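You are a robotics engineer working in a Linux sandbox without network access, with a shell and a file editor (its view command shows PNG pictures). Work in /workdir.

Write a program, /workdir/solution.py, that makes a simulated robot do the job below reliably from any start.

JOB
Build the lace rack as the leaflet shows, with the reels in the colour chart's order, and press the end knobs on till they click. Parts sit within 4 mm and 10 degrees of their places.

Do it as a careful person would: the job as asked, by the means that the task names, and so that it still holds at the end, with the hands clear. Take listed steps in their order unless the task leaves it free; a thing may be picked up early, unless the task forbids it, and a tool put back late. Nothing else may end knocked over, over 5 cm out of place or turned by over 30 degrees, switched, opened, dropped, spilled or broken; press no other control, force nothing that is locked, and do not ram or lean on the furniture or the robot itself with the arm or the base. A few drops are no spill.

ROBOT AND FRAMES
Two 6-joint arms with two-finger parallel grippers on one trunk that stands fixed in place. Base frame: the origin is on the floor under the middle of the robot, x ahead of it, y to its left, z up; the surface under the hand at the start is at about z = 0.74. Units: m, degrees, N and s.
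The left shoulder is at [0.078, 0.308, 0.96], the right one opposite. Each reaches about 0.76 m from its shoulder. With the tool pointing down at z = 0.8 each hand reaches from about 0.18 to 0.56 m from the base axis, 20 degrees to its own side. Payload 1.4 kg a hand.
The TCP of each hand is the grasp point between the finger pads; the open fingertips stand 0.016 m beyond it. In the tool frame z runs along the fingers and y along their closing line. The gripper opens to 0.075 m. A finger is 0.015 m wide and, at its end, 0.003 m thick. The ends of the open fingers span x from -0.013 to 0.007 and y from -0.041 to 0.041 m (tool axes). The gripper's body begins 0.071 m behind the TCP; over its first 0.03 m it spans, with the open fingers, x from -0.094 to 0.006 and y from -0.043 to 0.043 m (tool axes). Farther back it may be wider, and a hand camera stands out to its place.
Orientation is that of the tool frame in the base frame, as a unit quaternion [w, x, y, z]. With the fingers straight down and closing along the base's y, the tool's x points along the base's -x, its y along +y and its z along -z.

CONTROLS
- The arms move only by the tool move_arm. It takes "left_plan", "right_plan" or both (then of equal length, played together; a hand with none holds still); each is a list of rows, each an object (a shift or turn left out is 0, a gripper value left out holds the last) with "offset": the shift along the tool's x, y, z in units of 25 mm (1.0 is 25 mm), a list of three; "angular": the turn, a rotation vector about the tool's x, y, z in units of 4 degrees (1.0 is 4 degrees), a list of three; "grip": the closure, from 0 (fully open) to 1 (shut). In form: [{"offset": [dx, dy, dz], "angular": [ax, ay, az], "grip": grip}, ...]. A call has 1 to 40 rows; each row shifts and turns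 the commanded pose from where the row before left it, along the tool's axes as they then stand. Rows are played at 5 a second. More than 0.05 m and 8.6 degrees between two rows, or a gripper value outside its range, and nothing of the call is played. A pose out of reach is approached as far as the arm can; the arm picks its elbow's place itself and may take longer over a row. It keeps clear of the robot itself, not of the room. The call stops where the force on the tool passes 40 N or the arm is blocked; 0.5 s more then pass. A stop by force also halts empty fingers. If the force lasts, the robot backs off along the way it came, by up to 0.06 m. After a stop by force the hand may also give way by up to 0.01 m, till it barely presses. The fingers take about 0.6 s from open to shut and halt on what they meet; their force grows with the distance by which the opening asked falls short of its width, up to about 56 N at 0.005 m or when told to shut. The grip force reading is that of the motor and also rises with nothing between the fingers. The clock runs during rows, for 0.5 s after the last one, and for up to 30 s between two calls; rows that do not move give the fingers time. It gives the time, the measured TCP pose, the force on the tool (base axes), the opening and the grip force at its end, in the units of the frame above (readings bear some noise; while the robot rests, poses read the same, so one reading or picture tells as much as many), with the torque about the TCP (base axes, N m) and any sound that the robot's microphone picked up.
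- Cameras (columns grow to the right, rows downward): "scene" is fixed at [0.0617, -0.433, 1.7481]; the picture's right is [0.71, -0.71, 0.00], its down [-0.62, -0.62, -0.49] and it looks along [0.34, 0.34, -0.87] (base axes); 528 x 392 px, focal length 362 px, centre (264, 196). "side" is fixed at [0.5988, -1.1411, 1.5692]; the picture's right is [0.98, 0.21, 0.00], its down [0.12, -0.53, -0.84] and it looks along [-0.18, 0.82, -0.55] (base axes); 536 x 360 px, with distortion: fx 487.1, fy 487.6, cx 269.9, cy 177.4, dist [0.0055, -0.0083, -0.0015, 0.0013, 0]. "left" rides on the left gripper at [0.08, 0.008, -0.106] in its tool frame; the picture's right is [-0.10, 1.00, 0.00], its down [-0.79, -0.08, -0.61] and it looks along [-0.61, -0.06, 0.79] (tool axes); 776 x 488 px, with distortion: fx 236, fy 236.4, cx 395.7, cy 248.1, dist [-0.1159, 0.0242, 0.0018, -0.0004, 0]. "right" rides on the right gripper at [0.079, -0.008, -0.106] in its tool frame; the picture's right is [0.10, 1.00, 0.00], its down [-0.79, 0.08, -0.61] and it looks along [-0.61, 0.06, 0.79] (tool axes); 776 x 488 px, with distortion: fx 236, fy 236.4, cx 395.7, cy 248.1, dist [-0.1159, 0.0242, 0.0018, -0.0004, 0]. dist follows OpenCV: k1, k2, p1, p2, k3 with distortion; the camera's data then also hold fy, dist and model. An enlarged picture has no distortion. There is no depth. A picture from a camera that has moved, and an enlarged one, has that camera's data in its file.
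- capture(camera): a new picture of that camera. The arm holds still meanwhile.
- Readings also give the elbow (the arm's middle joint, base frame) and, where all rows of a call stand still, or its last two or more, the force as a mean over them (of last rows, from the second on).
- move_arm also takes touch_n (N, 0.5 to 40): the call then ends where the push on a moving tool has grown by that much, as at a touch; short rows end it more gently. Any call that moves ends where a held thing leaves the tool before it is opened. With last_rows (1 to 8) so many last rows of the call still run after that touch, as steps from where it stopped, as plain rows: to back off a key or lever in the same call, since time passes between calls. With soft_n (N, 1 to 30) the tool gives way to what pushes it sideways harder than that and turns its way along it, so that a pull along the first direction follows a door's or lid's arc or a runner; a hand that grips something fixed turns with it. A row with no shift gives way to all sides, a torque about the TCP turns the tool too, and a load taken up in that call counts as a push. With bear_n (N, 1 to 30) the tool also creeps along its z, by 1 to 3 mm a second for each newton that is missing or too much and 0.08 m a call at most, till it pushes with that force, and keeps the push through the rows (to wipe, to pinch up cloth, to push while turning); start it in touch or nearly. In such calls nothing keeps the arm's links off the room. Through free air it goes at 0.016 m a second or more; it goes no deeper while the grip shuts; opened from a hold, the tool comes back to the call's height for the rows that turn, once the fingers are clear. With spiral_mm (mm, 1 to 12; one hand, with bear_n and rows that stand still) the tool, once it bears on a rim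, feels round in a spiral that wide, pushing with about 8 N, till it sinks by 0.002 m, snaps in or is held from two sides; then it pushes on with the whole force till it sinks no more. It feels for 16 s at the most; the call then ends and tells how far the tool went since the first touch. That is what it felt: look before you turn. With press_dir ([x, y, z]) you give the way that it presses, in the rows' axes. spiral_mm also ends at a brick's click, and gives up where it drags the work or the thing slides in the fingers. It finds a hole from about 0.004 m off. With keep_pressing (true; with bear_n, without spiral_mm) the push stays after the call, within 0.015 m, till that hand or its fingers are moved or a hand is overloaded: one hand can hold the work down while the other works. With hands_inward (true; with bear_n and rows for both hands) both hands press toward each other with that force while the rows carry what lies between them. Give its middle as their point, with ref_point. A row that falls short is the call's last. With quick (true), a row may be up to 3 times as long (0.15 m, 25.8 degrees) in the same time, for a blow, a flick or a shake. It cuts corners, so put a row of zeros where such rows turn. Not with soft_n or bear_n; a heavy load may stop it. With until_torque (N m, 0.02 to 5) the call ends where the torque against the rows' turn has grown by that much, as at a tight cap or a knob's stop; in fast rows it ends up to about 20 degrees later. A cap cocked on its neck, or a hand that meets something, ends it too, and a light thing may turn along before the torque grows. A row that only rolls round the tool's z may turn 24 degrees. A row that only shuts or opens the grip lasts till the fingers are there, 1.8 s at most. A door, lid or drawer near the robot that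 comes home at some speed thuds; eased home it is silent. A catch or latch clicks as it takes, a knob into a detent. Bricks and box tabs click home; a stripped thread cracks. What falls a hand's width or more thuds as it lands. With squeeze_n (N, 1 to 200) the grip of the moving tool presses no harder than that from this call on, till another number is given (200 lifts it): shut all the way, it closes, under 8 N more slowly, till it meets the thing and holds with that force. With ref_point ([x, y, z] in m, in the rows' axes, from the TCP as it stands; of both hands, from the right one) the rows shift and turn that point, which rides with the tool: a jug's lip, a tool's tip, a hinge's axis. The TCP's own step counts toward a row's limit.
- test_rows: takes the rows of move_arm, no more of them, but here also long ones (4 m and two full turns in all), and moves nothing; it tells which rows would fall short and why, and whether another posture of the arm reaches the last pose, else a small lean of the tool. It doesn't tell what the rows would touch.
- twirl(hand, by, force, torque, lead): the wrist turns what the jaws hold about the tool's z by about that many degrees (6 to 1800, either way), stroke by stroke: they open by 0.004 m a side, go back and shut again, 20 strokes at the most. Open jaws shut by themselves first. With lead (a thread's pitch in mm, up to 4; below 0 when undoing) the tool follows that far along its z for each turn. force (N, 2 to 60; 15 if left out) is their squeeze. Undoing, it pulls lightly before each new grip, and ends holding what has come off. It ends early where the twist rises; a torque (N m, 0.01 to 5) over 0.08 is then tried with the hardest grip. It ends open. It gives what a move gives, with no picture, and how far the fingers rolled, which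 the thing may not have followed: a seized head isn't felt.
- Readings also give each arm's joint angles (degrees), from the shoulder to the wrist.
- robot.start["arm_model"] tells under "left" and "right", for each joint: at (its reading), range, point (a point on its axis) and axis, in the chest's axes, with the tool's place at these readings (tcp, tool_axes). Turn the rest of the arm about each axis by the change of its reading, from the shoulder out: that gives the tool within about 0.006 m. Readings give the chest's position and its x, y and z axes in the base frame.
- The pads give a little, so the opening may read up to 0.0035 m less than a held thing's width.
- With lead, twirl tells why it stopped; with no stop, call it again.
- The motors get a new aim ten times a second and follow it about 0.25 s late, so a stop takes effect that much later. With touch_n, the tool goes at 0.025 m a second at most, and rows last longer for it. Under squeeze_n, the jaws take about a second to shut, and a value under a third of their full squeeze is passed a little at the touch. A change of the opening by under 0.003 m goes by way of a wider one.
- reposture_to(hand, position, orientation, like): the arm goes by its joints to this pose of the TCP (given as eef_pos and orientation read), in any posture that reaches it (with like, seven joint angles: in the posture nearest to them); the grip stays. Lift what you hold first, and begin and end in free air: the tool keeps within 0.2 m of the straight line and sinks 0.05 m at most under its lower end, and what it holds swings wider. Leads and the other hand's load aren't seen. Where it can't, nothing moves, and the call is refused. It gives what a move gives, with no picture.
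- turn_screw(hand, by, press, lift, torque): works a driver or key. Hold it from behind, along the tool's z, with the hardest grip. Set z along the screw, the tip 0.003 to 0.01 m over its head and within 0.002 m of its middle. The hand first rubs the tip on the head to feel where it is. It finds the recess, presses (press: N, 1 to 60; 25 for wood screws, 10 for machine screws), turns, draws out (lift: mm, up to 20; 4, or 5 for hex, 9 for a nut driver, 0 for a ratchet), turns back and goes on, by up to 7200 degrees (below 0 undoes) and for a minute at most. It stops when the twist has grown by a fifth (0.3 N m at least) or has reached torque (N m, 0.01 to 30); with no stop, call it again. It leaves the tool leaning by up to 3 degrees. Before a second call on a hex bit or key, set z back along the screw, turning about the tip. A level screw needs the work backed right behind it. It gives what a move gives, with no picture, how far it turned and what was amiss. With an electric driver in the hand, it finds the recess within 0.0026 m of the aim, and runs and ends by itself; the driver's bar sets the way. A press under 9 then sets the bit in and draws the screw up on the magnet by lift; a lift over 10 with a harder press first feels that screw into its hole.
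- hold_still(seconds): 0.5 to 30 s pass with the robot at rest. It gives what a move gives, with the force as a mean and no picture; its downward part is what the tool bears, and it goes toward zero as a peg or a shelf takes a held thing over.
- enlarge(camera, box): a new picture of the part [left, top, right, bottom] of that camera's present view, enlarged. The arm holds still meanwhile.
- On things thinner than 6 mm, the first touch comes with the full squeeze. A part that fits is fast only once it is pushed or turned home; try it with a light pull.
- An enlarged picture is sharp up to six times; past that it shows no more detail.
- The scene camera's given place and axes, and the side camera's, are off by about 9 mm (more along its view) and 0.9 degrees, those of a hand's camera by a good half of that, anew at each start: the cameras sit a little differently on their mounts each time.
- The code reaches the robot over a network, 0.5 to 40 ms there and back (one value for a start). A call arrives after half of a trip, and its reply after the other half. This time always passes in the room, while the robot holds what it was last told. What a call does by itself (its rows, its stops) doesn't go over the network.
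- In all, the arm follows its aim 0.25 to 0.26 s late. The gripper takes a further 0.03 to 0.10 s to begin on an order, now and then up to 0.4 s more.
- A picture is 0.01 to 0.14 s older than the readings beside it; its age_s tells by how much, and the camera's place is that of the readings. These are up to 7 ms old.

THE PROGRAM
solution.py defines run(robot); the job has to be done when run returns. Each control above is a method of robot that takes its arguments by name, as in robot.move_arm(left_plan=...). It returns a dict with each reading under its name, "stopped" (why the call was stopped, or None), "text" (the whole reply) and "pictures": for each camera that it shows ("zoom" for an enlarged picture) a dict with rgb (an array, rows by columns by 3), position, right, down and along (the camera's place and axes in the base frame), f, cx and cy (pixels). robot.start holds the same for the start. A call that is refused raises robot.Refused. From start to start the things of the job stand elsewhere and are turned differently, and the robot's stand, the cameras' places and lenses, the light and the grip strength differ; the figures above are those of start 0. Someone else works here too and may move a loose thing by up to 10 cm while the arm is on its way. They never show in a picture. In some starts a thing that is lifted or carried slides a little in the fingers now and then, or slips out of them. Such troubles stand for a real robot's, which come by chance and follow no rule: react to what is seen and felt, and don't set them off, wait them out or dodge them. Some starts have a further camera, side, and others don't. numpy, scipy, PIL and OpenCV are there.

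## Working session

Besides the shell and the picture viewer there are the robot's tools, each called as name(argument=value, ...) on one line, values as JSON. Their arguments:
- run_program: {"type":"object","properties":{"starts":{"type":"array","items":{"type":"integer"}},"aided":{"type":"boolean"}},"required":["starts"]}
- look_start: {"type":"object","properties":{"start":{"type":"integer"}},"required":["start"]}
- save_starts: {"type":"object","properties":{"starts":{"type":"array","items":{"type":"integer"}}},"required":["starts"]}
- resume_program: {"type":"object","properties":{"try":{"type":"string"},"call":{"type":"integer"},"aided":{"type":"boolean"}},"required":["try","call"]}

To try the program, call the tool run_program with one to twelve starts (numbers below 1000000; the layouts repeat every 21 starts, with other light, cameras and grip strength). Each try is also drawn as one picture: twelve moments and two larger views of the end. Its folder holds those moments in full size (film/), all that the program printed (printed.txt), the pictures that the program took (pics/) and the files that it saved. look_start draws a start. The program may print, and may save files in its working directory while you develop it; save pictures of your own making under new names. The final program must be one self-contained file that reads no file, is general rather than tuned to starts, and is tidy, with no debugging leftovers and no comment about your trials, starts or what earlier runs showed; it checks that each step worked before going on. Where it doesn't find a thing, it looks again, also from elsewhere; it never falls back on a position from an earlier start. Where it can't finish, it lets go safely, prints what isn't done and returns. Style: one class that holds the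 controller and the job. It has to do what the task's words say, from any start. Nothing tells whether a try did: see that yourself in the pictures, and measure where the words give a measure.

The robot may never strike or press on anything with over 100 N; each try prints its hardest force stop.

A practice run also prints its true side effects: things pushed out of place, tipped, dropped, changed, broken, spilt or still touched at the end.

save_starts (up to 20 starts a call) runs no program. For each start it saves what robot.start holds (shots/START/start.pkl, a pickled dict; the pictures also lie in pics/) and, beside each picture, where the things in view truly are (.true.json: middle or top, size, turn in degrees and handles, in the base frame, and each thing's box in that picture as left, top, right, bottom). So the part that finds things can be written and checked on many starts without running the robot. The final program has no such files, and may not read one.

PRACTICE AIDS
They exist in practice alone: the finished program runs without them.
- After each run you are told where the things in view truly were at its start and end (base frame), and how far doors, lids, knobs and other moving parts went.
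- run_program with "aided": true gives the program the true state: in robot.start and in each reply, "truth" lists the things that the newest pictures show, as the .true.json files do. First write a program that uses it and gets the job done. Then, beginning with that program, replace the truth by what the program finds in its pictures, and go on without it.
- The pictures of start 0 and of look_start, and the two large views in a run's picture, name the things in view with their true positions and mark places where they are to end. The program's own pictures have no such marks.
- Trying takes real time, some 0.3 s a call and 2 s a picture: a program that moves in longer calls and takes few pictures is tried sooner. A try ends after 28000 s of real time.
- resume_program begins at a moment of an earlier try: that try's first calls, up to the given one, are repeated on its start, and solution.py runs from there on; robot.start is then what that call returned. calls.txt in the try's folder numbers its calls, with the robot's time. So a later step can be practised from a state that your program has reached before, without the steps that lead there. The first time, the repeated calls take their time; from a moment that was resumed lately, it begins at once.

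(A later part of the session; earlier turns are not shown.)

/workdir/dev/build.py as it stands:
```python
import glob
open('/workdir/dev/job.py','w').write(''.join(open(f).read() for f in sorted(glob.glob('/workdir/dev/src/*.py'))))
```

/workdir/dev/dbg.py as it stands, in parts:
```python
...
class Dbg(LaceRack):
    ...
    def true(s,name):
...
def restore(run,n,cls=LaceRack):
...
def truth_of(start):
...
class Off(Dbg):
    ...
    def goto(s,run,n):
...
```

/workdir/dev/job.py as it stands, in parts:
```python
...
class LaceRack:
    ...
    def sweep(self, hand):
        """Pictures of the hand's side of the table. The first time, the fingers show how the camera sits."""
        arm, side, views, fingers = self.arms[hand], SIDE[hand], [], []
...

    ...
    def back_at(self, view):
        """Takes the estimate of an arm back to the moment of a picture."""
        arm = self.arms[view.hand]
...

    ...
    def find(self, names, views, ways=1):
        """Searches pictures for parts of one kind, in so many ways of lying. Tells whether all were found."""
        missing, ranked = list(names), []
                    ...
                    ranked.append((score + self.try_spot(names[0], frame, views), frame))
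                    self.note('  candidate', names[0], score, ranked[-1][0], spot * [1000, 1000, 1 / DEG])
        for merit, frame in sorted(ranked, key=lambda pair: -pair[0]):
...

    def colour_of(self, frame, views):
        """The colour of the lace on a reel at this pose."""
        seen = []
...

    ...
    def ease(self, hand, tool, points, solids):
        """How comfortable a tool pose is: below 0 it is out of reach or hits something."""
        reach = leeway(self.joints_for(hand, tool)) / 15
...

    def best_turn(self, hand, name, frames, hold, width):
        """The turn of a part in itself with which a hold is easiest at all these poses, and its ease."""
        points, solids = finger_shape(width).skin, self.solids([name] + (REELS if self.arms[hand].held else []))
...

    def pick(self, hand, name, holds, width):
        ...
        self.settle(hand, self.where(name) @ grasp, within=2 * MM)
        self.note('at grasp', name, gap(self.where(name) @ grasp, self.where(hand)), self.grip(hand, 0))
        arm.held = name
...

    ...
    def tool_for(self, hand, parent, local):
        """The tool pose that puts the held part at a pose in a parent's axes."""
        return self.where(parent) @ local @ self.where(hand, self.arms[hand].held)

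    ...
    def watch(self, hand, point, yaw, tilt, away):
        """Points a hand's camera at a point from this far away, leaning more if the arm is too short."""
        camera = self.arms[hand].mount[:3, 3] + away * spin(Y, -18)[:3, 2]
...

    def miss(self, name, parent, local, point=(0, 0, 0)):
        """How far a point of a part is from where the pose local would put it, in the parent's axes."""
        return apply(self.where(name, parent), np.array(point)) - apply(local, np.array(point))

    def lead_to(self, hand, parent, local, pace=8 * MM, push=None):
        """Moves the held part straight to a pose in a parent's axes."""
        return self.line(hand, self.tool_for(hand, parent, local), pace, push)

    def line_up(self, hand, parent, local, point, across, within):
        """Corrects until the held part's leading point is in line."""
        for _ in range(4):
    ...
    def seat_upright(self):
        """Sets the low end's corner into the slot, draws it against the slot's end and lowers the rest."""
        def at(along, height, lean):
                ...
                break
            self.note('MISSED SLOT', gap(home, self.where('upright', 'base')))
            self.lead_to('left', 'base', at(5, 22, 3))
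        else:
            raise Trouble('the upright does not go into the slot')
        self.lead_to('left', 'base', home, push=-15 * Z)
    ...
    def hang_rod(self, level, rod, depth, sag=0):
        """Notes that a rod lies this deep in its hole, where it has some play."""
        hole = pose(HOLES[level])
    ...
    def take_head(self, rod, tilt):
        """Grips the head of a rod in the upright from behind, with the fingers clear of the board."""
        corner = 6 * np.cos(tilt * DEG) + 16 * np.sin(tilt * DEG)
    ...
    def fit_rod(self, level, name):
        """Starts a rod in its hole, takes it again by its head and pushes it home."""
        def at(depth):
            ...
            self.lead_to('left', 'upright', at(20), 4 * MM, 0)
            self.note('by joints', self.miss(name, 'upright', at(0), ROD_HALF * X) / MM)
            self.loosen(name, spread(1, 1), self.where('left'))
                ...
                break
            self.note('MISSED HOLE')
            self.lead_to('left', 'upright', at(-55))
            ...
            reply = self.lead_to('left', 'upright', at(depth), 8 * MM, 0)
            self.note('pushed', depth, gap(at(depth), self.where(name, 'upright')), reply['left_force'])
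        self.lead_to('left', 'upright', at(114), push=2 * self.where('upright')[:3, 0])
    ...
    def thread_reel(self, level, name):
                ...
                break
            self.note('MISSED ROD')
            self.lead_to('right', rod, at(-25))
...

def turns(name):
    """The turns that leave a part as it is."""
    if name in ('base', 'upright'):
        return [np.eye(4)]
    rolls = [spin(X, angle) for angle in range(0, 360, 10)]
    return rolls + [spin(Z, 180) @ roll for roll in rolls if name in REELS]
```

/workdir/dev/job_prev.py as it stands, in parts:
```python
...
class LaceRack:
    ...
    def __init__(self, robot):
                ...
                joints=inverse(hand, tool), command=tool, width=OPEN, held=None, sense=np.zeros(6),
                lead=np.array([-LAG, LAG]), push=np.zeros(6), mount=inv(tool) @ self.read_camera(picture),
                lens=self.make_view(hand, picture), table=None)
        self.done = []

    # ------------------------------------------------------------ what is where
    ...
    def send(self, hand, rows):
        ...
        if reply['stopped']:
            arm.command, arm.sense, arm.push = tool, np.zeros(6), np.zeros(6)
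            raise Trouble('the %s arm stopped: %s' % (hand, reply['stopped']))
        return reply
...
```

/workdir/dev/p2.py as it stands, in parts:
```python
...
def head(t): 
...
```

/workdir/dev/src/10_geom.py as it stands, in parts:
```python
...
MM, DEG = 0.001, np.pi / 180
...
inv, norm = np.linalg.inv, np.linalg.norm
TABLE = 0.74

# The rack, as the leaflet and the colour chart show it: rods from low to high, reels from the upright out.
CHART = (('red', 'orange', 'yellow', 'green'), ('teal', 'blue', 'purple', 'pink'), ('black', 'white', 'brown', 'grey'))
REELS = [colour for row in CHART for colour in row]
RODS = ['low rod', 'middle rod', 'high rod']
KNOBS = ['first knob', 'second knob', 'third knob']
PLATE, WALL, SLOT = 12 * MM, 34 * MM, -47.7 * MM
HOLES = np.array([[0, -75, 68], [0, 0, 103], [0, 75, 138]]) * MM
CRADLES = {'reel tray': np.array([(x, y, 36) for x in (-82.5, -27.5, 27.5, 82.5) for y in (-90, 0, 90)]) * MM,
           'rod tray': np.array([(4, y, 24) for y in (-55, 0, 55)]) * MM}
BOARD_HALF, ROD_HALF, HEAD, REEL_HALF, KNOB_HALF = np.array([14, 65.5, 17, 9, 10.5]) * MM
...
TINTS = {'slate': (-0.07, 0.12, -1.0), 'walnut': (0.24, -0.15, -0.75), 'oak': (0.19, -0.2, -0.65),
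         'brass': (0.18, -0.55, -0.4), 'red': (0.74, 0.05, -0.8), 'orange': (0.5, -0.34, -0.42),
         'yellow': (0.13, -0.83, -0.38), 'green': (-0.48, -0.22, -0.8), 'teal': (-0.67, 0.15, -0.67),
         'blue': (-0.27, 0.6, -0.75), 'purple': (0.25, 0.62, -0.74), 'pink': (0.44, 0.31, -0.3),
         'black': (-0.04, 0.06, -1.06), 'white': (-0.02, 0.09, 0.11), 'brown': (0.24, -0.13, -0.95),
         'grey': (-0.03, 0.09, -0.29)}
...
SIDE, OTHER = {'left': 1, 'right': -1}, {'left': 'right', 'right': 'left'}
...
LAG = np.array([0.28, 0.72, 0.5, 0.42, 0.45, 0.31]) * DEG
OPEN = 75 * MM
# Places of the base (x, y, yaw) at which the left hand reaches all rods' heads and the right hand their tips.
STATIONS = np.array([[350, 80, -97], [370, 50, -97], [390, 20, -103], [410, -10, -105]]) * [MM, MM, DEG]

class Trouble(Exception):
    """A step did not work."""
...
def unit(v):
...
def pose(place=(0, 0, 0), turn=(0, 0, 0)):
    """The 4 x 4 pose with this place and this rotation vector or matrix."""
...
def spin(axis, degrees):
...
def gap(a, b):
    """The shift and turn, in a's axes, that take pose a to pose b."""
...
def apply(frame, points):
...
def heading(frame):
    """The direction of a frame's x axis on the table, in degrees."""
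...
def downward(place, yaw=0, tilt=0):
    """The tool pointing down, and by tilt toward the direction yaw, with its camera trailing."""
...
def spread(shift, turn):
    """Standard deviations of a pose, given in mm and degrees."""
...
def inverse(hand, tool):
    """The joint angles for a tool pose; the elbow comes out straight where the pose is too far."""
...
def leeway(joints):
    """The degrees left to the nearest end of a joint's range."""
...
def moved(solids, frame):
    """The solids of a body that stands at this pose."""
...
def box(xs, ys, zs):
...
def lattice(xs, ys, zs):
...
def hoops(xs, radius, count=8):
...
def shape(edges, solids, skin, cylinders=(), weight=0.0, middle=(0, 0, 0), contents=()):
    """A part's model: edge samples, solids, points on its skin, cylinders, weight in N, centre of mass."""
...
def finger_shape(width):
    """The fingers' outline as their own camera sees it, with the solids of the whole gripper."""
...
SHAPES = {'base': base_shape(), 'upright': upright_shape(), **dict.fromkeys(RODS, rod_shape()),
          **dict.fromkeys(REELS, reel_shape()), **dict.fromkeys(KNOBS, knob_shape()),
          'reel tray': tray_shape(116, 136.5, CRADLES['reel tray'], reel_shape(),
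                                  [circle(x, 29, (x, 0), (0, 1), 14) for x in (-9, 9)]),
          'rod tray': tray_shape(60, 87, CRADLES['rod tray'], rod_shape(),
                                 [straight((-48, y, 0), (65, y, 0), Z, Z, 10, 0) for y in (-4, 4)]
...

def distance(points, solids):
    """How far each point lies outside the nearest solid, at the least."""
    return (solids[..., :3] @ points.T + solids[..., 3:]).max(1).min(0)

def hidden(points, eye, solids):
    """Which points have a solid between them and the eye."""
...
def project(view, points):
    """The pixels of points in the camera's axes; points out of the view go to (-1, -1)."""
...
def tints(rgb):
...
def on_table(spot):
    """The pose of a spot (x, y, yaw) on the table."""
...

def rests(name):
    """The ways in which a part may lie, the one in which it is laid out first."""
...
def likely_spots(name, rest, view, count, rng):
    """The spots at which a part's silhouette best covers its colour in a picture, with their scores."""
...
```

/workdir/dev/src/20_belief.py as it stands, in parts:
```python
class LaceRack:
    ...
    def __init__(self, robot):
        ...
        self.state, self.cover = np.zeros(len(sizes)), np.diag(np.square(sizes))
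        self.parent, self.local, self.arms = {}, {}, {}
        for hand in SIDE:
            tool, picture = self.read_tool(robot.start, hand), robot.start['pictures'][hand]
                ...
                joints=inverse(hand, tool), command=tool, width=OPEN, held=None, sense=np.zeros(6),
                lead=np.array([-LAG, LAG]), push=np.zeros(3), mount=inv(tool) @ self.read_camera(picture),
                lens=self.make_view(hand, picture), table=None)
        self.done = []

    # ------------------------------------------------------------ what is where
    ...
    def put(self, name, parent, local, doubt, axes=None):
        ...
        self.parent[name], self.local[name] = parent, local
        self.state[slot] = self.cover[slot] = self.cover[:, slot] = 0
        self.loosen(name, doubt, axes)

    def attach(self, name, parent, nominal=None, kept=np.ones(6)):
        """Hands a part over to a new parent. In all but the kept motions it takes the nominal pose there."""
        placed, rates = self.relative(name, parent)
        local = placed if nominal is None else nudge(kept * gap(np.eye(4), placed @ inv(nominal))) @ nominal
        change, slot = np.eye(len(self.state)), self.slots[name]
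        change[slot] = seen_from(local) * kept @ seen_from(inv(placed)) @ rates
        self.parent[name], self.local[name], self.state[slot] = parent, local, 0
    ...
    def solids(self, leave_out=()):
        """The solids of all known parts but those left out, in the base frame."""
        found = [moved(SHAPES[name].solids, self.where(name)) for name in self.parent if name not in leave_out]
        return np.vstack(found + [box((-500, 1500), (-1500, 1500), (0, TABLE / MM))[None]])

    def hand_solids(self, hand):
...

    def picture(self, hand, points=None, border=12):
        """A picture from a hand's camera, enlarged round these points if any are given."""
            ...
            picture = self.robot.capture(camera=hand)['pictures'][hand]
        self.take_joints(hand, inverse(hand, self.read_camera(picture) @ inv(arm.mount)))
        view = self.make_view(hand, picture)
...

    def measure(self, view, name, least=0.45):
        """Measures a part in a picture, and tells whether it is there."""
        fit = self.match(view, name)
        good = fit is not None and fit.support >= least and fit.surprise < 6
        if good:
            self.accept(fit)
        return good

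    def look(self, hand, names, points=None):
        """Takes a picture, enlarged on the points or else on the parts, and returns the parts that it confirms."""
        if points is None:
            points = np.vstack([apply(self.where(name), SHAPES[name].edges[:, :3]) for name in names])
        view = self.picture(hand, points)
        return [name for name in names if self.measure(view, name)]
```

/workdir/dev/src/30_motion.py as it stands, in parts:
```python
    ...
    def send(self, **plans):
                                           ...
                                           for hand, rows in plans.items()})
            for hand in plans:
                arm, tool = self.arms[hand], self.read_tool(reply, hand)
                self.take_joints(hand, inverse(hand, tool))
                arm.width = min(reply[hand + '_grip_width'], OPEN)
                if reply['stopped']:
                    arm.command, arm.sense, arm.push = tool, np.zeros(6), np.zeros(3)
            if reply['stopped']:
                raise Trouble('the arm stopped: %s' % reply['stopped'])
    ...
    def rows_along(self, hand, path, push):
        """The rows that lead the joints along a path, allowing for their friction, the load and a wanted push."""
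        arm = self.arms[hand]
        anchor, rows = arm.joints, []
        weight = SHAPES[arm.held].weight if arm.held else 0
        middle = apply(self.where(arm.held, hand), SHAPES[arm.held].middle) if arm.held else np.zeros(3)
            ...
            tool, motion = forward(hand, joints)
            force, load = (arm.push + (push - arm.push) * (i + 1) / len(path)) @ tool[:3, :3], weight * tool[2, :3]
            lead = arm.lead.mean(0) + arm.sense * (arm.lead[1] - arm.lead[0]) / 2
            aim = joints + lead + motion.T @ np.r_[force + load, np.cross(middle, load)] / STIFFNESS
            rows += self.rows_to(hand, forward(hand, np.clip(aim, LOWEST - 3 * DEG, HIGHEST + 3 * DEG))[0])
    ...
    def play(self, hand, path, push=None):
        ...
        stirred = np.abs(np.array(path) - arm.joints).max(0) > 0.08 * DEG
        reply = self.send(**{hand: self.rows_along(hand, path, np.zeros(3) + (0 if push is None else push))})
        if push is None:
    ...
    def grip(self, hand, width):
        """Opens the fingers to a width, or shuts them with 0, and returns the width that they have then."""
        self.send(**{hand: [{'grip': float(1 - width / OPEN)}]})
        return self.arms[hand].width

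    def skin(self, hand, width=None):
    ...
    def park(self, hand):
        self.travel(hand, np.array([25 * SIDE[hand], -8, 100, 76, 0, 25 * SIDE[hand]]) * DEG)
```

View /workdir/pics/m.png

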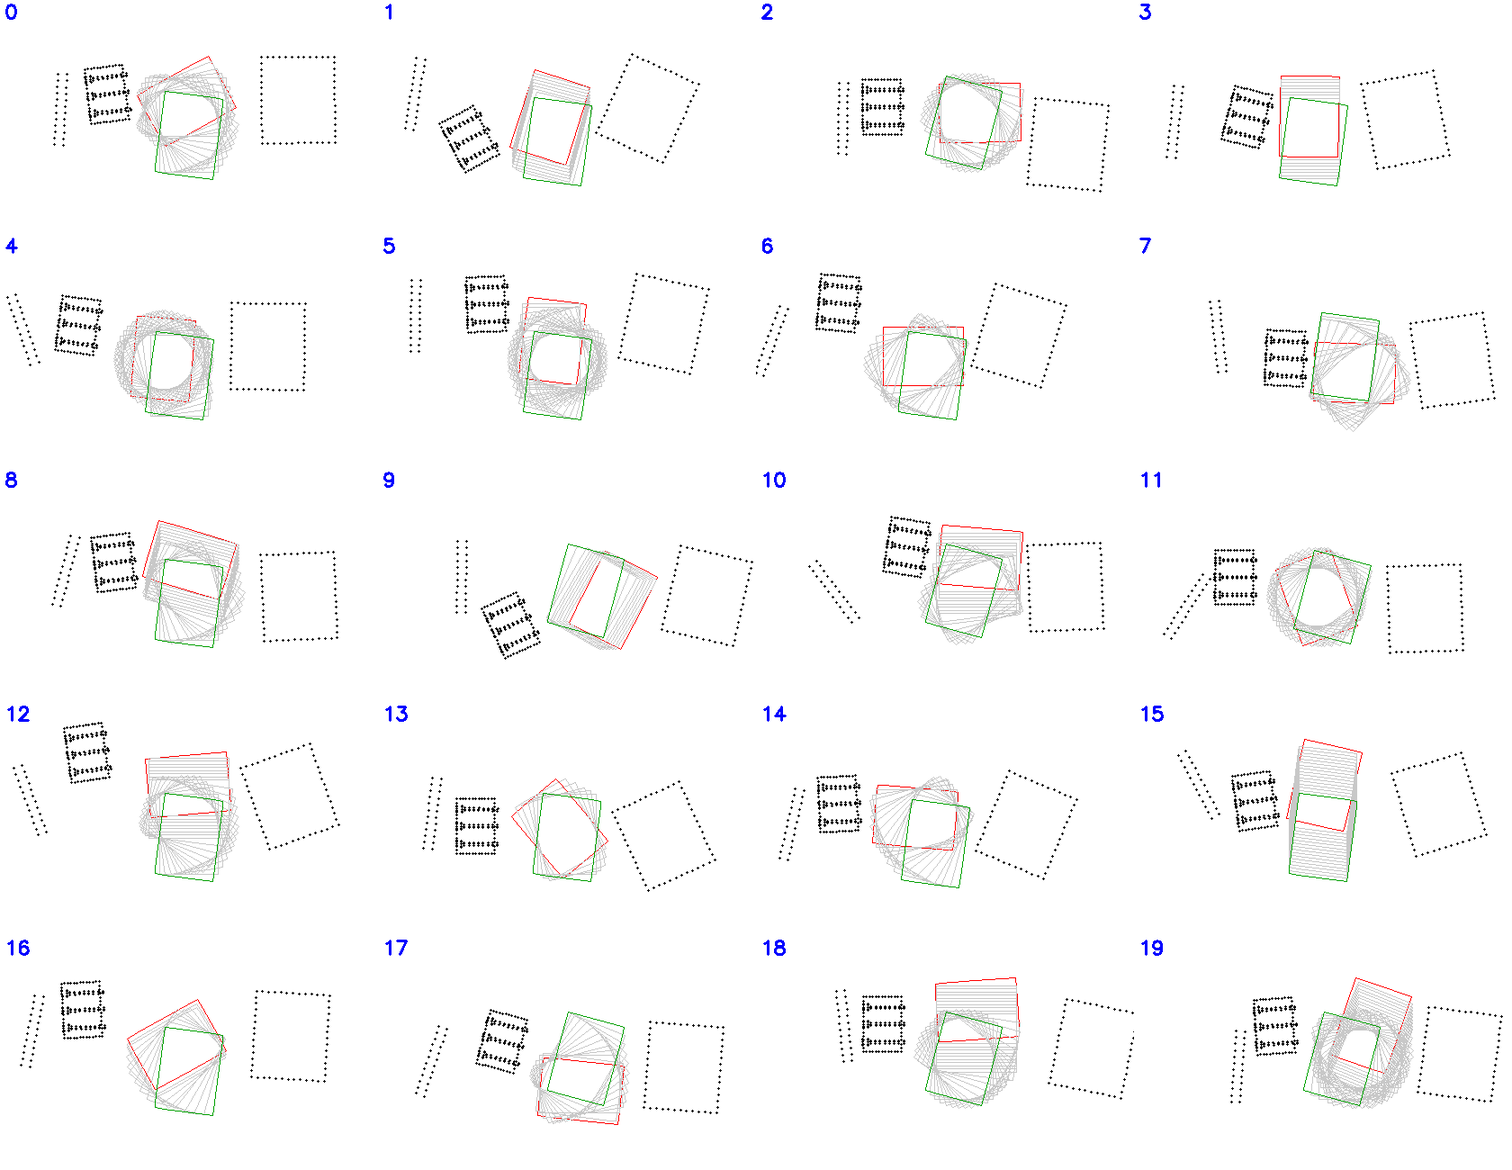

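```bash
cd /workdir/dev; cp -r src src_old; python3 - <<'E'
p='src/10_geom.py'; s=open(p).read()
s=s.replace("[[350, 80, -97], [370, 50, -97], [390, 20, -103], [410, -10, -105]]","[[370, 70, -97], [390, 40, -98], [410, 10, -104], [410, -10, -105]]")
s=s.replace('''def rests(name):''','''def turns(name):
    """The turns that leave a part as it is."""
    if name in ('base', 'upright'):
        return [np.eye(4)]
    rolls = [spin(X, angle) for angle in range(0, 360, 10)]
    return rolls + [spin(Z, 180) @ roll for roll in rolls if name in REELS]


def holds(name):
    """The tool's poses in a part's axes for carrying it, best first, with the widths in mm between the fingers."""
    if name == 'base':
        return [(downward((SLOT + 20.4 * MM, 0, WALL), yaw, tilt), 12) for tilt in (0, 15, -15, 25) for yaw in (90, -90)]
    if name == 'upright':
        return [(downward((0, 10 * MM, 121 * MM), 90, tilt), 28) for tilt in (15, 28, 40)]
    if name in RODS:
        return [(downward((13 * MM, 0, 9 * MM), 180, -20), 8)]
    if name in REELS:
        return [(downward(28 * MM * Z, 90) @ pose(3 * MM * X), 18), (spin(Y, 125) @ pose(-14 * MM * Z), 58)]
    return [(spin(Y, 90 + lean) @ pose(-11.5 * MM * Z), 22) for lean in (0, -20, -35, -45, 45)]


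PRESSING_HOLDS = [(pose(-14 * MM * X) @ spin(Y, 123), 22)]


def rests(name):''')
open(p,'w').write(s)

p='src/20_belief.py'; s=open(p).read()
s=s.replace("        self.parent, self.local, self.arms = {}, {}, {}\n","        self.parent, self.local, self.known, self.arms = {}, {}, set(), {}\n")
s=s.replace('''                lead=np.array([-LAG, LAG]), push=np.zeros(3), mount=inv(tool) @ self.read_camera(picture),
                lens=self.make_view(hand, picture), table=None)
        self.done = []
''','''                lead=np.array([-LAG, LAG]), push=np.zeros(6), mount=inv(tool) @ self.read_camera(picture),
                lens=self.make_view(hand, picture), table=None, shut=False, origin=None, way_out=None)
        self.steadied, self.heard = None, ''
''')
s=s.replace('''        self.state[slot] = self.cover[slot] = self.cover[:, slot] = 0
        self.loosen(name, doubt, axes)
''','''        self.state[slot] = self.cover[slot] = self.cover[:, slot] = 0
        self.known.add(name)
        self.loosen(name, doubt, axes)

    def lose(self, name):
        """Notes that a part is not where it was thought to be, and gives up the step."""
        self.known.discard(name)
        raise Trouble('the %s is not where it was' % name)
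''')
s=s.replace('''        found = [moved(SHAPES[name].solids, self.where(name)) for name in self.parent if name not in leave_out]
        return np.vstack(found + [box((-500, 1500), (-1500, 1500), (0, TABLE / MM))[None]])
''','''        found = [moved(SHAPES[name].solids, self.where(name)) for name in sorted(self.known - set(leave_out))]
        return np.vstack(found + [TABLE_SOLID[None]])

    def outline(self, names):
        """Points on the skin of those of these parts that are known."""
        return np.vstack([apply(self.where(name), SHAPES[name].skin) for name in names if name in self.known]
                         + [np.zeros((0, 3))])
''')
old=s[s.index("    def picture(self"):s.index("        self.take_joints(hand, inverse(hand, self.read_camera")]
s=s.replace(old,'''    def window(self, hand, points, border=12):
        """The part of a hand's view that shows these points, or None where that is most of it."""
        lens = self.arms[hand].lens
        pixels = project(lens, apply(inv(self.where((hand, 'camera'))), points))
        pixels, size = pixels[pixels[:, 0] > 0], np.array(lens.rgb.shape[1::-1])
        part = max(((np.ptp(pixels, axis=0) + 2 * border) / size).max(), 1 / 5) if len(pixels) else 1
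        if part > 0.6:
            return None
        corner = np.clip((pixels.min(0) + pixels.max(0) - part * size) / 2, 0, (1 - part) * size)
        return [int(v) for v in np.r_[corner, corner + part * size]]

    def picture(self, hand, window=None):
        """A picture from a hand's camera, enlarged if a window is given."""
        arm = self.arms[hand]
        if window:
            picture = self.robot.enlarge(camera=hand, box=window)['pictures']['zoom']
        else:
            picture = self.robot.capture(camera=hand)['pictures'][hand]
''')
old=s[s.index("    def measure(self"):]
s=s.replace(old,'''    def measure(self, view, name, least=0.45):
        """Measures a part in a picture, and tells whether it is there. A held part may have slid in the fingers."""
        fit = self.match(view, name)
        if self.parent.get(name) == view.hand:
            cover = self.cover.copy()
            self.loosen(name, spread((4, 0.5, 4), (2, 9, 2)), self.where(view.hand))
            slid = self.match(view, name)
            if slid and (not fit or fit.surprise > 5 or slid.support > fit.support + 0.1):
                self.note('  SLID', name)
                fit = slid
            else:
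                self.cover = cover
        good = fit is not None and fit.support >= least and fit.surprise < 6
        if good:
            self.accept(fit)
        return good

    def look(self, hand, names, points=None):
        """Takes a picture, enlarged on the points or else on the parts, and returns the parts that it confirms."""
        if points is None:
            points = np.vstack([apply(self.where(name), SHAPES[name].edges[:, :3]) for name in names])
        view = self.picture(hand, self.window(hand, points))
        return [name for name in names if self.measure(view, name)]
''')
open(p,'w').write(s)

p='src/10_geom.py'; s=open(p).read()
s=s.replace('''

def distance(points, solids):''','''TABLE_SOLID = box((-500, 1500), (-1500, 1500), (0, TABLE / MM))


def distance(points, solids):''')
open(p,'w').write(s)

p='src/30_motion.py'; s=open(p).read()
s=s.replace("tool, np.zeros(6), np.zeros(3)\n","tool, np.zeros(6), np.zeros(6)\n")
s=s.replace('''            for hand in plans:
                arm, tool = self.arms[hand], self.read_tool(reply, hand)
''','''            self.heard += ' '.join(line for line in reply['text'].splitlines() if 'heard' in line)
            for hand in SIDE if reply['stopped'] else plans:
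                arm, tool = self.arms[hand], self.read_tool(reply, hand)
''')
s=s.replace("                if reply['stopped']:\n                    arm.command","                if reply['stopped'] and hand in plans:\n                    arm.command")
s=s.replace('''        """The rows that lead the joints along a path, allowing for their friction, the load and a wanted push."""
        arm = self.arms[hand]
        anchor, rows = arm.joints, []
''','''        """The rows that lead the joints along a path, allowing for their friction and the load.

        The tool's push on what it touches changes evenly to the given force, which a torque may follow.
        """
        arm = self.arms[hand]
        anchor, rows, push = arm.joints, [], np.r_[push, np.zeros(6)][:6]
''')
s=s.replace('''            force, load = (arm.push + (push - arm.push) * (i + 1) / len(path)) @ tool[:3, :3], weight * tool[2, :3]
''','''            force, torque = (arm.push + (push - arm.push) * (i + 1) / len(path)).reshape(2, 3) @ tool[:3, :3]
            load = weight * tool[2, :3]
''')
s=s.replace("np.r_[force + load, np.cross(middle, load)]","np.r_[force + load, torque + np.cross(middle, load)]")
s=s.replace("self.rows_along(hand, path, np.zeros(3) + (0 if push is None else push))","self.rows_along(hand, path, 0 if push is None else push)")
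s=s.replace('''        self.send(**{hand: [{'grip': float(1 - width / OPEN)}]})
        return self.arms[hand].width
''','''        self.arms[hand].shut = not width
        self.send(**{hand: [{'grip': float(1 - min(width / OPEN, 1))}]})
        return self.arms[hand].width
''')
s=s.replace('''        self.travel(hand, np.array([25 * SIDE[hand], -8, 100, 76, 0, 25 * SIDE[hand]]) * DEG)
''','''        rest = np.array([25 * SIDE[hand], -8, 100, 76, 0, 25 * SIDE[hand]]) * DEG
        if np.abs(self.arms[hand].joints - rest).max() > 5 * DEG:
            self.travel(hand, rest)
''')
open(p,'w').write(s)
E
cat > src/40_find.py <<'E'

    # ------------------------------------------------------------ finding

    def sweep(self, hand, aside=0):
        """Pictures of the hand's side of the table. The first time, the fingers show how the camera sits."""
        arm, side, views, fingers = self.arms[hand], SIDE[hand], [], []
        self.grip(hand, OPEN)
        window = self.window(hand, apply(self.where(hand), finger_shape(OPEN).edges[:, :3]), 25)
        for x, y, yaw, tilt in ((0.29, 0.4, 5, 10), (0.43, 0.34, 65, 5), (0.3, 0.06, -10, 10), (0.41, 0.17, -65, 5)):
            self.travel(hand, downward((x, (y + 0.1 * aside) * side, 1.01), (yaw - 25 * aside) * side, tilt))
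            views.append(self.picture(hand))
            if arm.table is None:
                fingers.append(self.picture(hand, window))
        if arm.table is None:
            fingers[-1].rgb = np.max([view.rgb for view in fingers], 0)
            self.measure(fingers[-1], hand)
            points = lattice(np.arange(250, 560, 10), np.arange(-500, 600, 10), [TABLE / MM])
            seen = np.vstack([self.tints_at(view, points) for view in views])
            arm.table = np.median(seen[seen[:, 2] > np.percentile(seen[:, 2], 60)], 0)
        self.park(hand)
        return views

    def watch(self, hand, point, yaw, tilt, away):
        """Points a hand's camera at a point from this far away, leaning more if the arm is too short."""
        camera = self.arms[hand].mount[:3, 3] + away * spin(Y, -18)[:3, 2]
        tools = [downward(point, yaw, tilt + more) @ pose(-camera) for more in (0, 6, 12, 18)]
        self.travel(hand, max(tools, key=lambda tool: min(leeway(self.joints_for(hand, tool)), 10)))

    def look_round(self, place):
        """Pictures of a place on the table from three sides."""
        hand, views = 'left' if place[1] > 0 else 'right', []
        self.grip(hand, OPEN)
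        for turn in (-50, 0, 50):
            yaw = np.arctan2(place[1] - 0.3 * SIDE[hand], place[0] - 0.06) / DEG + turn
            self.watch(hand, (place[0], place[1], TABLE), yaw, 5, 0.36)
            views.append(self.picture(hand))
        self.park(hand)
        return views

    def camera_of(self, view):
        return self.tool_at(view.hand, view.joints) @ self.where((view.hand, 'camera'), view.hand)

    def tints_at(self, view, points):
        pixels = np.rint(project(view, apply(inv(self.camera_of(view)), points))).astype(int)
        return tints(view.rgb[pixels[:, 1], pixels[:, 0]][pixels[:, 0] > 0])

    @contextmanager
    def back_at(self, view):
        """Takes the estimate of an arm back to the moment of a picture."""
        arm = self.arms[view.hand]
        joints, width, arm.width = arm.joints, arm.width, view.width
        self.take_joints(view.hand, view.joints)
        yield
        self.take_joints(view.hand, joints)
        arm.width = width

    def prepare(self, view, blanked):
        """Gives a picture its colours, and blanks the fingers and these parts."""
        view.camera, view.tints = self.camera_of(view), tints(view.rgb) - self.arms[view.hand].table
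        fingers = finger_shape(view.width).skin[:-39]
        bodies = [apply(self.where(view.hand, (view.hand, 'camera')), half) for half in
                  (fingers[fingers[:, 1] > 0], fingers[fingers[:, 1] < 0], fingers[fingers[:, 2] < -0.05])]
        bodies += [apply(inv(view.camera) @ self.where(name), SHAPES[name].edges[:, :3]) for name in blanked]
        free = np.ones(view.rgb.shape[:2], np.uint8)
        for body in bodies:
            pixels = project(view, body)
            if (pixels[:, 0] > 0).sum() > 2:
                cv2.fillConvexPoly(free, cv2.convexHull(pixels[pixels[:, 0] > 0].astype(np.int32)), 0)
        view.free = free > 0

    def try_spot(self, name, frame, first, views, keep=False):
        """How well a part's edges fit two pictures near this pose. Only with keep are the fits taken."""
        saved = self.state.copy(), self.cover.copy(), dict(self.parent), dict(self.local), set(self.known)
        level, supports = pose(frame[:3, 3]), []
        self.put(name, None, frame, spread((7, 7, 3 if name in REELS + RODS else 0.5), (0.2, 0.2, 5)), level)
        for view in sorted(views, key=lambda view: (view is not first, norm(view.camera[:3, 3] - frame[:3, 3]))):
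            with self.back_at(view):
                fit = self.match(view, name)
                if view is first:
                    self.loosen(name, spread((40, 40, 0), (0, 0, 8)), level)
                if fit and fit.count > len(SHAPES[name].edges) / 8:
                    supports.append(fit.support)
                    if fit.support > 0.45:
                        self.accept(fit)
            if len(supports) == 2:
                break
        if not keep:
            self.state, self.cover, self.parent, self.local, self.known = saved
        return np.mean((supports + [0.45, 0.45])[:2])

    def find(self, names, views, ways=1):
        """Searches pictures for parts of one kind, in so many ways of lying. Tells whether all were found."""
        name, missing, seen = names[0], list(names), []
        self.known -= set(names)
        supports = {'base', 'reel tray', 'rod tray'} if name in REELS + RODS else set()
        for view in views:
            self.prepare(view, self.known - supports)
            for rest in rests(name)[:ways]:
                seen += [(score, on_table(spot) @ rest, view)
                         for score, spot in likely_spots(name, rest, view, 2 + 2 * len(names), self.rng) if score > 0.2]
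        ranked = [(score + 2 * self.try_spot(name, frame, view, views), frame, view)
                  for score, frame, view in sorted(seen, key=lambda each: -each[0])[:6 + 4 * len(names)]]
        for merit, frame, view in sorted(ranked, key=lambda each: -each[0]):
            self.note('  candidate', name, merit, spot_of(frame) * [1000, 1000, 1 / DEG], frame[2, 3])
            points = apply(frame, SHAPES[name].skin) + 4 * MM * Z
            taken = self.known - supports and np.percentile(distance(points, self.solids(supports)[:-1]), 20) < 3 * MM
            if missing and merit > (1.7 if name in KNOBS else 1.35) and not taken:
                self.try_spot(missing.pop(0), frame, view, views, True)
        return not missing

    def colour_of(self, frame, views):
        """The colour of the lace on a reel at this pose."""
        seen = []
        for view in views:
            eye = apply(inv(frame), self.camera_of(view)[:3, 3])
            lace = hoops((-2.5, 0, 2.5), 27.6, 36)
            points = apply(frame, lace[(unit(eye - lace) * lace * (Y + Z)).sum(1) > 0.4 * 27.6 * MM])
            points = points[points[:, 2] > frame[2, 3] + 10 * MM]
            fingers = moved(finger_shape(view.width).solids, self.tool_at(view.hand, view.joints)) - [0, 0, 0, 4 * MM]
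            points = points[~hidden(points, self.camera_of(view)[:3, 3], fingers)]
            seen.append(self.tints_at(view, points) - self.arms[view.hand].table)
        seen = np.vstack(seen)
        return np.median(seen, 0) if len(seen) else np.zeros(3)

    def fill_trays(self, views):
        """Tells the reels in their tray apart, and notes the rods in theirs."""
        frames = [self.where('reel tray') @ pose(cradle) for cradle in CRADLES['reel tray']]
        near = sorted(views, key=lambda view: norm(self.camera_of(view)[:3, 3] - self.where('reel tray')[:3, 3]))
        colours = np.array([self.colour_of(frame, near[:2]) for frame in frames])
        unlike = norm((colours[:, None] - [TINTS[reel] for reel in REELS]) * [1, 1, 0.4], axis=2)
        for slot, reel in zip(*linear_sum_assignment(unlike)):
            self.put(REELS[reel], 'reel tray', pose(CRADLES['reel tray'][slot]), spread((2, 1, 1), (0.1, 1, 2)))
            self.note('  reel', REELS[reel], unlike[slot, reel], np.sort(unlike[slot])[:2] * 100)
        for rod, cradle in zip(RODS, CRADLES['rod tray']):
            self.put(rod, 'rod tray', pose(cradle), spread((2, 1.5, 1), (0.1, 0.5, 1.5)))

    def survey(self):
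        """Finds the large parts and the trays, and those knobs that can be seen."""
        for hand in SIDE:
            self.park(hand)
        views = {hand: self.sweep(hand) for hand in SIDE}
        if not self.find(['base'], views['left'][2:]):
            self.search('base')
        for view in views['right'][::-1] + views['left'][:2]:
            with self.back_at(view):
                self.measure(view, 'base', 0.6)
        for name, hand in (('upright', 'left'), ('reel tray', 'right'), ('rod tray', 'left')):
            if not self.find([name], views[hand]):
                views[hand] = self.search(name)
        self.fill_trays(views['left'] + views['right'])
        self.find(KNOBS, views['left'] + views['right'][2:])

    def search(self, name):
        """Seeks a part round its last place, then over the whole table. Returns the pictures that show it."""
        self.clear_hands()
        if name in self.parent:
            views = self.look_round(self.where(name)[:3, 3])
            tray = self.parent[name]
            if tray in CRADLES and self.follow_tray(tray, views):
                self.known.add(name)
                return views
            if self.find([name], views, 2):
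                return views
        for aside in (0, 1):
            for hand in sorted(SIDE, reverse='reel' in name or name in REELS):
                views = self.sweep(hand, aside)
                if self.find([name], views, 2):
                    return views
        raise Trouble('the %s is nowhere to be seen' % name)

    def follow_tray(self, tray, views):
        """Finds a tray again, and tells whether it has been moved with what lies in it."""
        before, known = self.where(tray), set(self.known)
        self.known -= {name for name in known if self.parent[name] == tray}
        found = self.find([tray], views)
        self.known = known
        if found and tray == 'reel tray' and self.where(tray)[:3, 0] @ before[:3, 0] < 0:
            self.put(tray, None, self.where(tray) @ spin(Z, 180), spread((4, 4, 0.5), (0.2, 0.2, 2)))
        return found and norm(gap(before, self.where(tray)) * [1, 1, 1, 0, 0, 0.1]) > 12 * MM
E
cat > src/50_job.py <<'E'

    # ------------------------------------------------------------ taking and letting go

    def note(self, *words):
        pass

    def ease(self, hand, tool, points, solids):
        """How comfortable a tool pose is: below 0 it is out of reach or hits something."""
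        reach = leeway(self.joints_for(hand, tool)) / 15
        room = distance(apply(tool, points), solids).min() / (8 * MM) if reach > 0 else reach
        return min(reach, room, 1) * (1.2 + 0.15 * min(abs(reach), 2) - 0.4 * tool[2, 2])

    def best_turn(self, hand, name, frames, hold, width, touching=()):
        """The turn of a part in itself with which a hold is easiest at all these poses, and its ease."""
        points, solids = finger_shape(width).skin, self.solids([name, *touching])
        eases = [min(self.ease(hand, frame @ turn @ hold, points, solids) for frame in frames) for turn in turns(name)]
        return turns(name)[int(np.argmax(eases))], max(eases)

    def best_hold(self, hand, name, options, frame=None):
        """The ease, tool pose and width of the first hold that is easy on a part, or else of the easiest."""
        frame, found = self.where(name) if frame is None else frame, []
        for hold, width in options:
            turn, ease = self.best_turn(hand, name, [frame, pose(50 * MM * Z) @ frame], hold, min(width + 20, 75) * MM)
            found.append((ease, turn @ hold, width * MM))
            if ease > 0.9:
                break
        return max(found, key=lambda each: each[0])

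    def take(self, hand, name, grasp, width):
        """Comes down on a part, looking twice, and shuts the fingers on it."""
        self.grip(hand, width + 20 * MM)
        self.travel(hand, pose(70 * MM * Z) @ self.where(name) @ grasp)
        seen = self.look(hand, [name])
        self.line(hand, pose(25 * MM * Z) @ self.where(name) @ grasp) if seen else self.lose(name)
        if not self.look(hand, [name]):
            self.lose(name)
        self.line(hand, self.where(name) @ grasp, 8 * MM)
        self.settle(hand, self.where(name) @ grasp, within=2 * MM)
        self.note('at grasp', name, gap(self.where(name) @ grasp, self.where(hand)))
        if abs(self.grip(hand, 0) - width + MM) > 4.5 * MM:
            self.note('BAD WIDTH', self.arms[hand].width)
            self.lose(name)

    def pick(self, hand, name, options=None):
        """Takes a part and lifts it."""
        arm = self.arms[hand]
        if name not in self.known:
            self.search(name)
        ease, grasp, width = self.best_hold(hand, name, options or holds(name))
        self.note('PICK', name, hand, ease)
        self.take(hand, name, grasp, width)
        arm.held, arm.origin = name, self.where(name)
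        self.attach(name, hand, inv(grasp), np.array([1, 0, 1, 0, 1, 0]))
        self.loosen(name, spread((1, 0.5, 1), (1.5, 2.5, 1.5)), self.where(hand))
        self.line(hand, pose(45 * MM * Z) @ self.where(hand), 10 * MM)
        if not self.look(hand, [name]):
            self.note('UNSEEN IN HAND', name)

    def tool_for(self, hand, parent, local):
        """The tool pose that puts the held part at a pose in a parent's axes."""
        return self.where(parent) @ local @ self.where(hand, self.arms[hand].held)

    def turn_for(self, hand, parent, places, touching=()):
        """The turn of the held part in itself that is easiest for the arm at these places, and its ease."""
        arm = self.arms[hand]
        frames = [self.where(parent) @ place for place in places]
        return self.best_turn(hand, arm.held, frames, self.where(hand, arm.held), arm.width, touching)

    def let_go(self, hand, parent, doubt, more=20 * MM):
        """Opens the fingers by so much, and leaves the held part to a parent."""
        arm = self.arms[hand]
        name, arm.held, arm.way_out = arm.held, None, None
        self.attach(name, parent)
        self.loosen(name, doubt)
        self.grip(hand, arm.width + more)

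    def withdraw(self, hand, far=45 * MM):
        """Draws an empty hand back along its fingers."""
        if hand == 'left':
            self.steadied = None
        if self.arms[hand].shut:
            self.grip(hand, self.arms[hand].width + 20 * MM)
        self.line(hand, self.where(hand) @ pose(-far * Z))

    def set_down(self, hand, frame):
        """Puts what a hand holds down at this pose."""
        name = self.arms[hand].held
        above = pose(45 * MM * Z) @ frame
        turn = self.turn_for(hand, None, [frame, above])[0]
        self.travel(hand, self.tool_for(hand, None, above @ turn))
        self.look(hand, ['base', name])
        self.lead_to(hand, None, pose(-2 * MM * Z) @ frame @ turn, push=0)
        self.let_go(hand, None, spread(1, 1))
        self.put(name, None, frame, spread((3, 3, 0.5), (0.2, 0.2, 2)), pose(frame[:3, 3]))
        self.line(hand, pose(50 * MM * Z) @ self.where(hand))
        if not self.look(hand, [name]):
            self.lose(name)

    def clear_hands(self):
        """Takes both hands out of the work, puts back what they hold, and parks them."""
        for hand in ('right', 'left'):
            arm = self.arms[hand]
            try:
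                if arm.held and arm.width < 2 * MM:
                    self.known.discard(arm.held)
                    self.let_go(hand, None, spread(0, 0))
                if arm.held:
                    if arm.way_out is not None:
                        self.line(hand, arm.way_out, 8 * MM, 0)
                    self.set_down(hand, arm.origin)
                elif self.where(hand)[2, 3] < TABLE + 0.19:
                    self.withdraw(hand)
            except Trouble as trouble:
                print('while clearing the %s hand: %s' % (hand, trouble))
            if not arm.held:
                self.park(hand)

    def miss(self, name, parent, local, point=(0, 0, 0)):
        """How far a point of a part is from where the pose local would put it, in the parent's axes."""
        return apply(self.where(name, parent), np.array(point)) - apply(local, np.array(point))

    def lead_to(self, hand, parent, local, pace=8 * MM, push=None):
        """Moves the held part straight to a pose in a parent's axes."""
        return self.line(hand, self.tool_for(hand, parent, local), pace, push)

    def bring(self, hand, parent, local):
        """Carries the held part to a pose before its place, which is also its way out of there."""
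        self.travel(hand, self.tool_for(hand, parent, local))
        self.arms[hand].way_out = self.where(hand)

    def line_up(self, hand, parent, local, point, across, within):
        """Corrects until the held part's leading point is in line."""
        for _ in range(4):
            self.lead_to(hand, parent, local)
            miss = self.miss(self.arms[hand].held, parent, local, point)
            self.note('  line up', miss / MM)
            if norm(miss * across) < within:
                break

    # ------------------------------------------------------------ making room

    def move_knob(self, name, wish, way=None):
        """Stands a knob near a wished place: clear of the base's way, or else where it can be taken for pressing."""
        hand = max(SIDE, key=lambda hand: self.best_hold(hand, name, holds(name))[0])
        self.park(OTHER[hand])
        self.pick(hand, name)
        places = lattice(np.arange(280, 540, 15), np.arange(-300, 560, 15), [TABLE / MM])
        places = places[distance(places + 3 * MM * Z, self.solids([name])[:-1]) > 30 * MM]
        if way is not None:
            places = places[[room_round_base(way, place[None]).min() > 40 * MM for place in places]]
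        best = 0, None
        for place in places[np.argsort(norm(places[:, :2] - wish, axis=1))[:60]]:
            frame = pose(place) @ rests(name)[0]
            ease = self.turn_for(hand, None, [frame, pose(45 * MM * Z) @ frame])[1]
            if way is None and ease > best[0]:
                ease = min(ease, self.best_hold('right', name, PRESSING_HOLDS, frame)[0])
            best = max(best, (ease, frame), key=lambda each: each[0])
            if ease > 0.9:
                break
        if best[1] is None:
            raise Trouble('there is no room for the %s' % name)
        self.note('knob to', best[1][:2, 3] / MM, best[0])
        self.set_down(hand, best[1])
        if hand == 'left' or way is not None:
            self.park(hand)

    def drag_base(self, way):
        """Slides the base along a way as far as one grip on its wall allows, bearing a part of its weight."""
        def span(option):
            free = np.array([leeway(self.joints_for(option[0], on_table(spot) @ option[1])) for spot in way] + [0])
            count = int(np.argmax(free < 8))
            return count + free[:count].min(initial=20) / 21

        def left_to(spot):
            move = spot - spot_of(self.where('base'))
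            return np.r_[move[:2], ((move[2] + np.pi) % (2 * np.pi) - np.pi) * radius]

        hand, hold, width = max(((hand, *hold) for hold in holds('base') for hand in SIDE), key=span)
        count, radius, drag = int(span((hand, hold))), 0.11, 6
        if count < 2:
            raise Trouble('the base is out of reach')
        self.note('DRAG', hand, count, len(way))
        self.park(OTHER[hand])
        self.take(hand, 'base', hold, width * MM)
        self.attach('base', hand, inv(hold), np.array([1, 0, 1, 0, 1, 0]))
        try:
            for spot in [*way[2:count - 1:2], way[count - 1], way[count - 1]]:
                move, tool = left_to(spot), self.where(hand)
                if norm(move) < 6 * MM:
                    continue
                force = drag * unit(move) * [1, 1, 0]
                torque = np.cross(self.where('base')[:3, 3] - tool[:3, 3], force)[2] + drag * unit(move)[2] * radius
                push = np.r_[force + 13 * Z, 0, 0, torque]
                reply = self.line(hand, on_table(spot) @ self.where(hand, 'base'), 6 * MM, push)
                drag = np.clip(drag + 120 * left_to(spot) @ unit(move), 1, 15)
                self.note('  dragged', move / MM, left_to(spot) / MM, float(drag), gap(on_table(spot_of(self.where('base'))), self.where('base')), reply[hand + '_force'], self.arms[hand].width)
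            self.line(hand, on_table(spot_of(self.where('base'))) @ self.where(hand, 'base'), 3 * MM, 0)
        finally:
            self.put('base', None, on_table(spot_of(self.where('base'))), spread((8, 8, 0.5), (0.2, 0.2, 4)))
        self.withdraw(hand, 90 * MM)
        self.check_base(hand)

    def check_base(self, hand):
        self.watch(hand, self.where('base')[:3, 3], -30 * SIDE[hand], 15, 0.36)
        if not self.look(hand, ['base']):
            self.lose('base')
        self.true('base')

    # ------------------------------------------------------------ the steps

    def place_base(self):
        """Brings the base to where both hands can work on it."""
        for _ in range(9):
            if 'base' not in self.known:
                self.search('base')
            way = plan_slide(spot_of(self.where('base')), self.outline(['upright', *CRADLES, *RODS, *REELS]),
                             self.outline(KNOBS))
            self.note('WAY', len(way), way[0] * [1000, 1000, 1 / DEG], way[-1] * [1000, 1000, 1 / DEG])
            if len(way) == 1:
                return
            blocking = [knob for knob in KNOBS if room_round_base(way, self.outline([knob])).min() < 12 * MM]
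            if blocking:
                self.move_knob(blocking[0], self.where(blocking[0])[:2, 3], way)
            else:
                self.drag_base(way)
        raise Trouble('the base does not get to its place')

    def seat_upright(self):
        """Sets the low end's corner into the slot, draws it against the slot's end and lowers the rest."""
        def at(along, height, lean):
            return pose((SLOT, along * MM, WALL + height * MM)) @ spin(X, lean)

        home, both = pose((SLOT, 0, PLATE)), ['base', 'upright']
        self.place_base()
        self.park('right')
        self.pick('left', 'upright')
        self.watch('right', apply(self.where('base'), home[:3, 3] + 20 * MM * Z), 70, 45, 0.36)
        if not self.look('right', ['base']):
            self.lose('base')
        self.bring('left', 'base', at(5, 30, 3))
        for _ in range(4):
            for height in (16, 9.5):
                for hand in ('right', 'left'):
                    self.look(hand, both)
                self.line_up('left', 'base', at(5, height, 3), -0.1125 * Y, X, 0.8 * MM if height < 10 else 4 * MM)
            for step in (at(5, -2, 3), at(-6, -2, 3), at(-6, -9, -0.5), at(-2, -24, 0)):
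                self.lead_to('left', 'base', step, 5 * MM, 0)
            self.loosen('upright', spread(2, 3), self.where('left'))
            if self.look('right', both) == both and self.miss('upright', 'base', home)[2] < 5 * MM:
                break
            self.note('MISSED SLOT', gap(home, self.where('upright', 'base')))
            self.lead_to('left', 'base', at(5, 22, 3))
        else:
            raise Trouble('the upright does not go into the slot')
        self.lead_to('left', 'base', home, push=-15 * Z)
        self.line('left', self.where('left'), push=0)
        self.let_go('left', 'base', spread(1, 1))
        self.put('upright', 'base', home, spread(0.4, 0.3))
        self.line('left', pose(80 * MM * Z) @ self.where('left'))
        if 'upright' not in self.look('right', both):
            self.lose('upright')
        self.true('upright')

    def hang_rod(self, level, depth, sag=0):
        """Notes that a rod lies this deep in its hole, where it has some play."""
        hole = pose(HOLES[level])
        self.put(RODS[level], 'upright', hole @ spin(Y, sag) @ pose((depth - BOARD_HALF - ROD_HALF) * X),
                 spread((2.5, 0.3, 0.4), (0.1, 1.5, 1.5)), self.where('upright') @ hole)

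    def take_head(self, rod, tilt):
        """Grips the head of a rod in the upright from behind, with the fingers clear of the board."""
        corner = 6 * np.cos(tilt * DEG) + 16 * np.sin(tilt * DEG)
        hold = downward(np.array([-51.5 - corner, 0, 4]) * MM, 180, -tilt)
        self.grip('left', 40 * MM)
        grasp = self.best_turn('left', rod, [self.where(rod)], hold, 40 * MM, ['upright'])[0] @ hold
        near = self.where(rod) @ pose((-12 * MM, 0, 12 * MM)) @ grasp
        if norm(gap(self.where('left'), near)[:3]) > 0.1 or abs(self.where('left', rod)[1, 3]) > 20 * MM:
            self.travel('left', self.where(rod) @ pose((-35 * MM, 0, 35 * MM)) @ grasp)
        self.line('left', near)
        self.look('left', ['upright', rod])
        self.line('left', self.where(rod) @ grasp, 8 * MM)
        self.settle('left', self.where(rod) @ grasp)
        self.note('head', gap(self.where(rod) @ grasp, self.where('left')))
        if abs(self.grip('left', 0) - 19 * MM) > 4 * MM:
            self.note('BAD WIDTH', self.arms['left'].width)
            raise Trouble('the fingers missed the head of the %s' % rod)

    def steady(self, rod):
        """Has the left hand hold a rod by its head, so that it is not pushed out."""
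        if self.steadied != rod:
            if self.steadied:
                self.withdraw('left')
            self.take_head(rod, 55)
            self.steadied = rod

    def start_rod(self, level):
        """Takes a rod by its shaft and starts it in its hole."""
        def at(depth):
            return pose(HOLES[level] + (depth * MM - BOARD_HALF - ROD_HALF) * X) @ turn

        rod, turn = RODS[level], np.eye(4)
        self.pick('left', rod)
        turn = self.turn_for('left', 'upright', [at(-40), at(38)])[0]
        self.watch('right', apply(self.where('upright'), HOLES[level] - 0.04 * X), 50, 30, 0.36)
        self.bring('left', 'upright', at(-55))
        parts = ['upright', 'base', rod]
        for _ in range(4):
            self.look('left', parts)
            self.note('tip', self.miss(rod, 'upright', at(0), ROD_HALF * X) / MM)
            self.look('right', ['upright', rod])
            self.note('tip', self.miss(rod, 'upright', at(0), ROD_HALF * X) / MM)
            self.lead_to('left', 'upright', at(-12))
            self.look('left', parts)
            self.note('tip', self.miss(rod, 'upright', at(0), ROD_HALF * X) / MM)
            self.line_up('left', 'upright', at(-4), ROD_HALF * X, Y + Z, 1.2 * MM)
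            self.lead_to('left', 'upright', at(20), 4 * MM, 0)
            self.note('by joints', self.miss(rod, 'upright', at(0), ROD_HALF * X) / MM)
            self.loosen(rod, spread(1, 1), self.where('left'))
            self.loosen('upright', spread(0, (0, 1.5, 0)))
            self.look('left', parts)
            self.note('seen', self.miss(rod, 'upright', at(0), ROD_HALF * X) / MM, gap(pose((SLOT, 0, PLATE)), self.where('upright', 'base')))
            if self.miss(rod, 'upright', at(0), ROD_HALF * X)[0] > 9 * MM:
                break
            self.note('MISSED HOLE')
            self.lead_to('left', 'upright', at(-55))
            self.put('upright', 'base', pose((SLOT, 0, PLATE)), spread(0.4, 0.3))
        else:
            raise Trouble('the %s does not go into its hole' % rod)
        self.lead_to('left', 'upright', at(38), 6 * MM, 0)
        depth = self.miss(rod, 'upright', at(0))[0]
        self.let_go('left', 'upright', spread(1, 1), 34 * MM)
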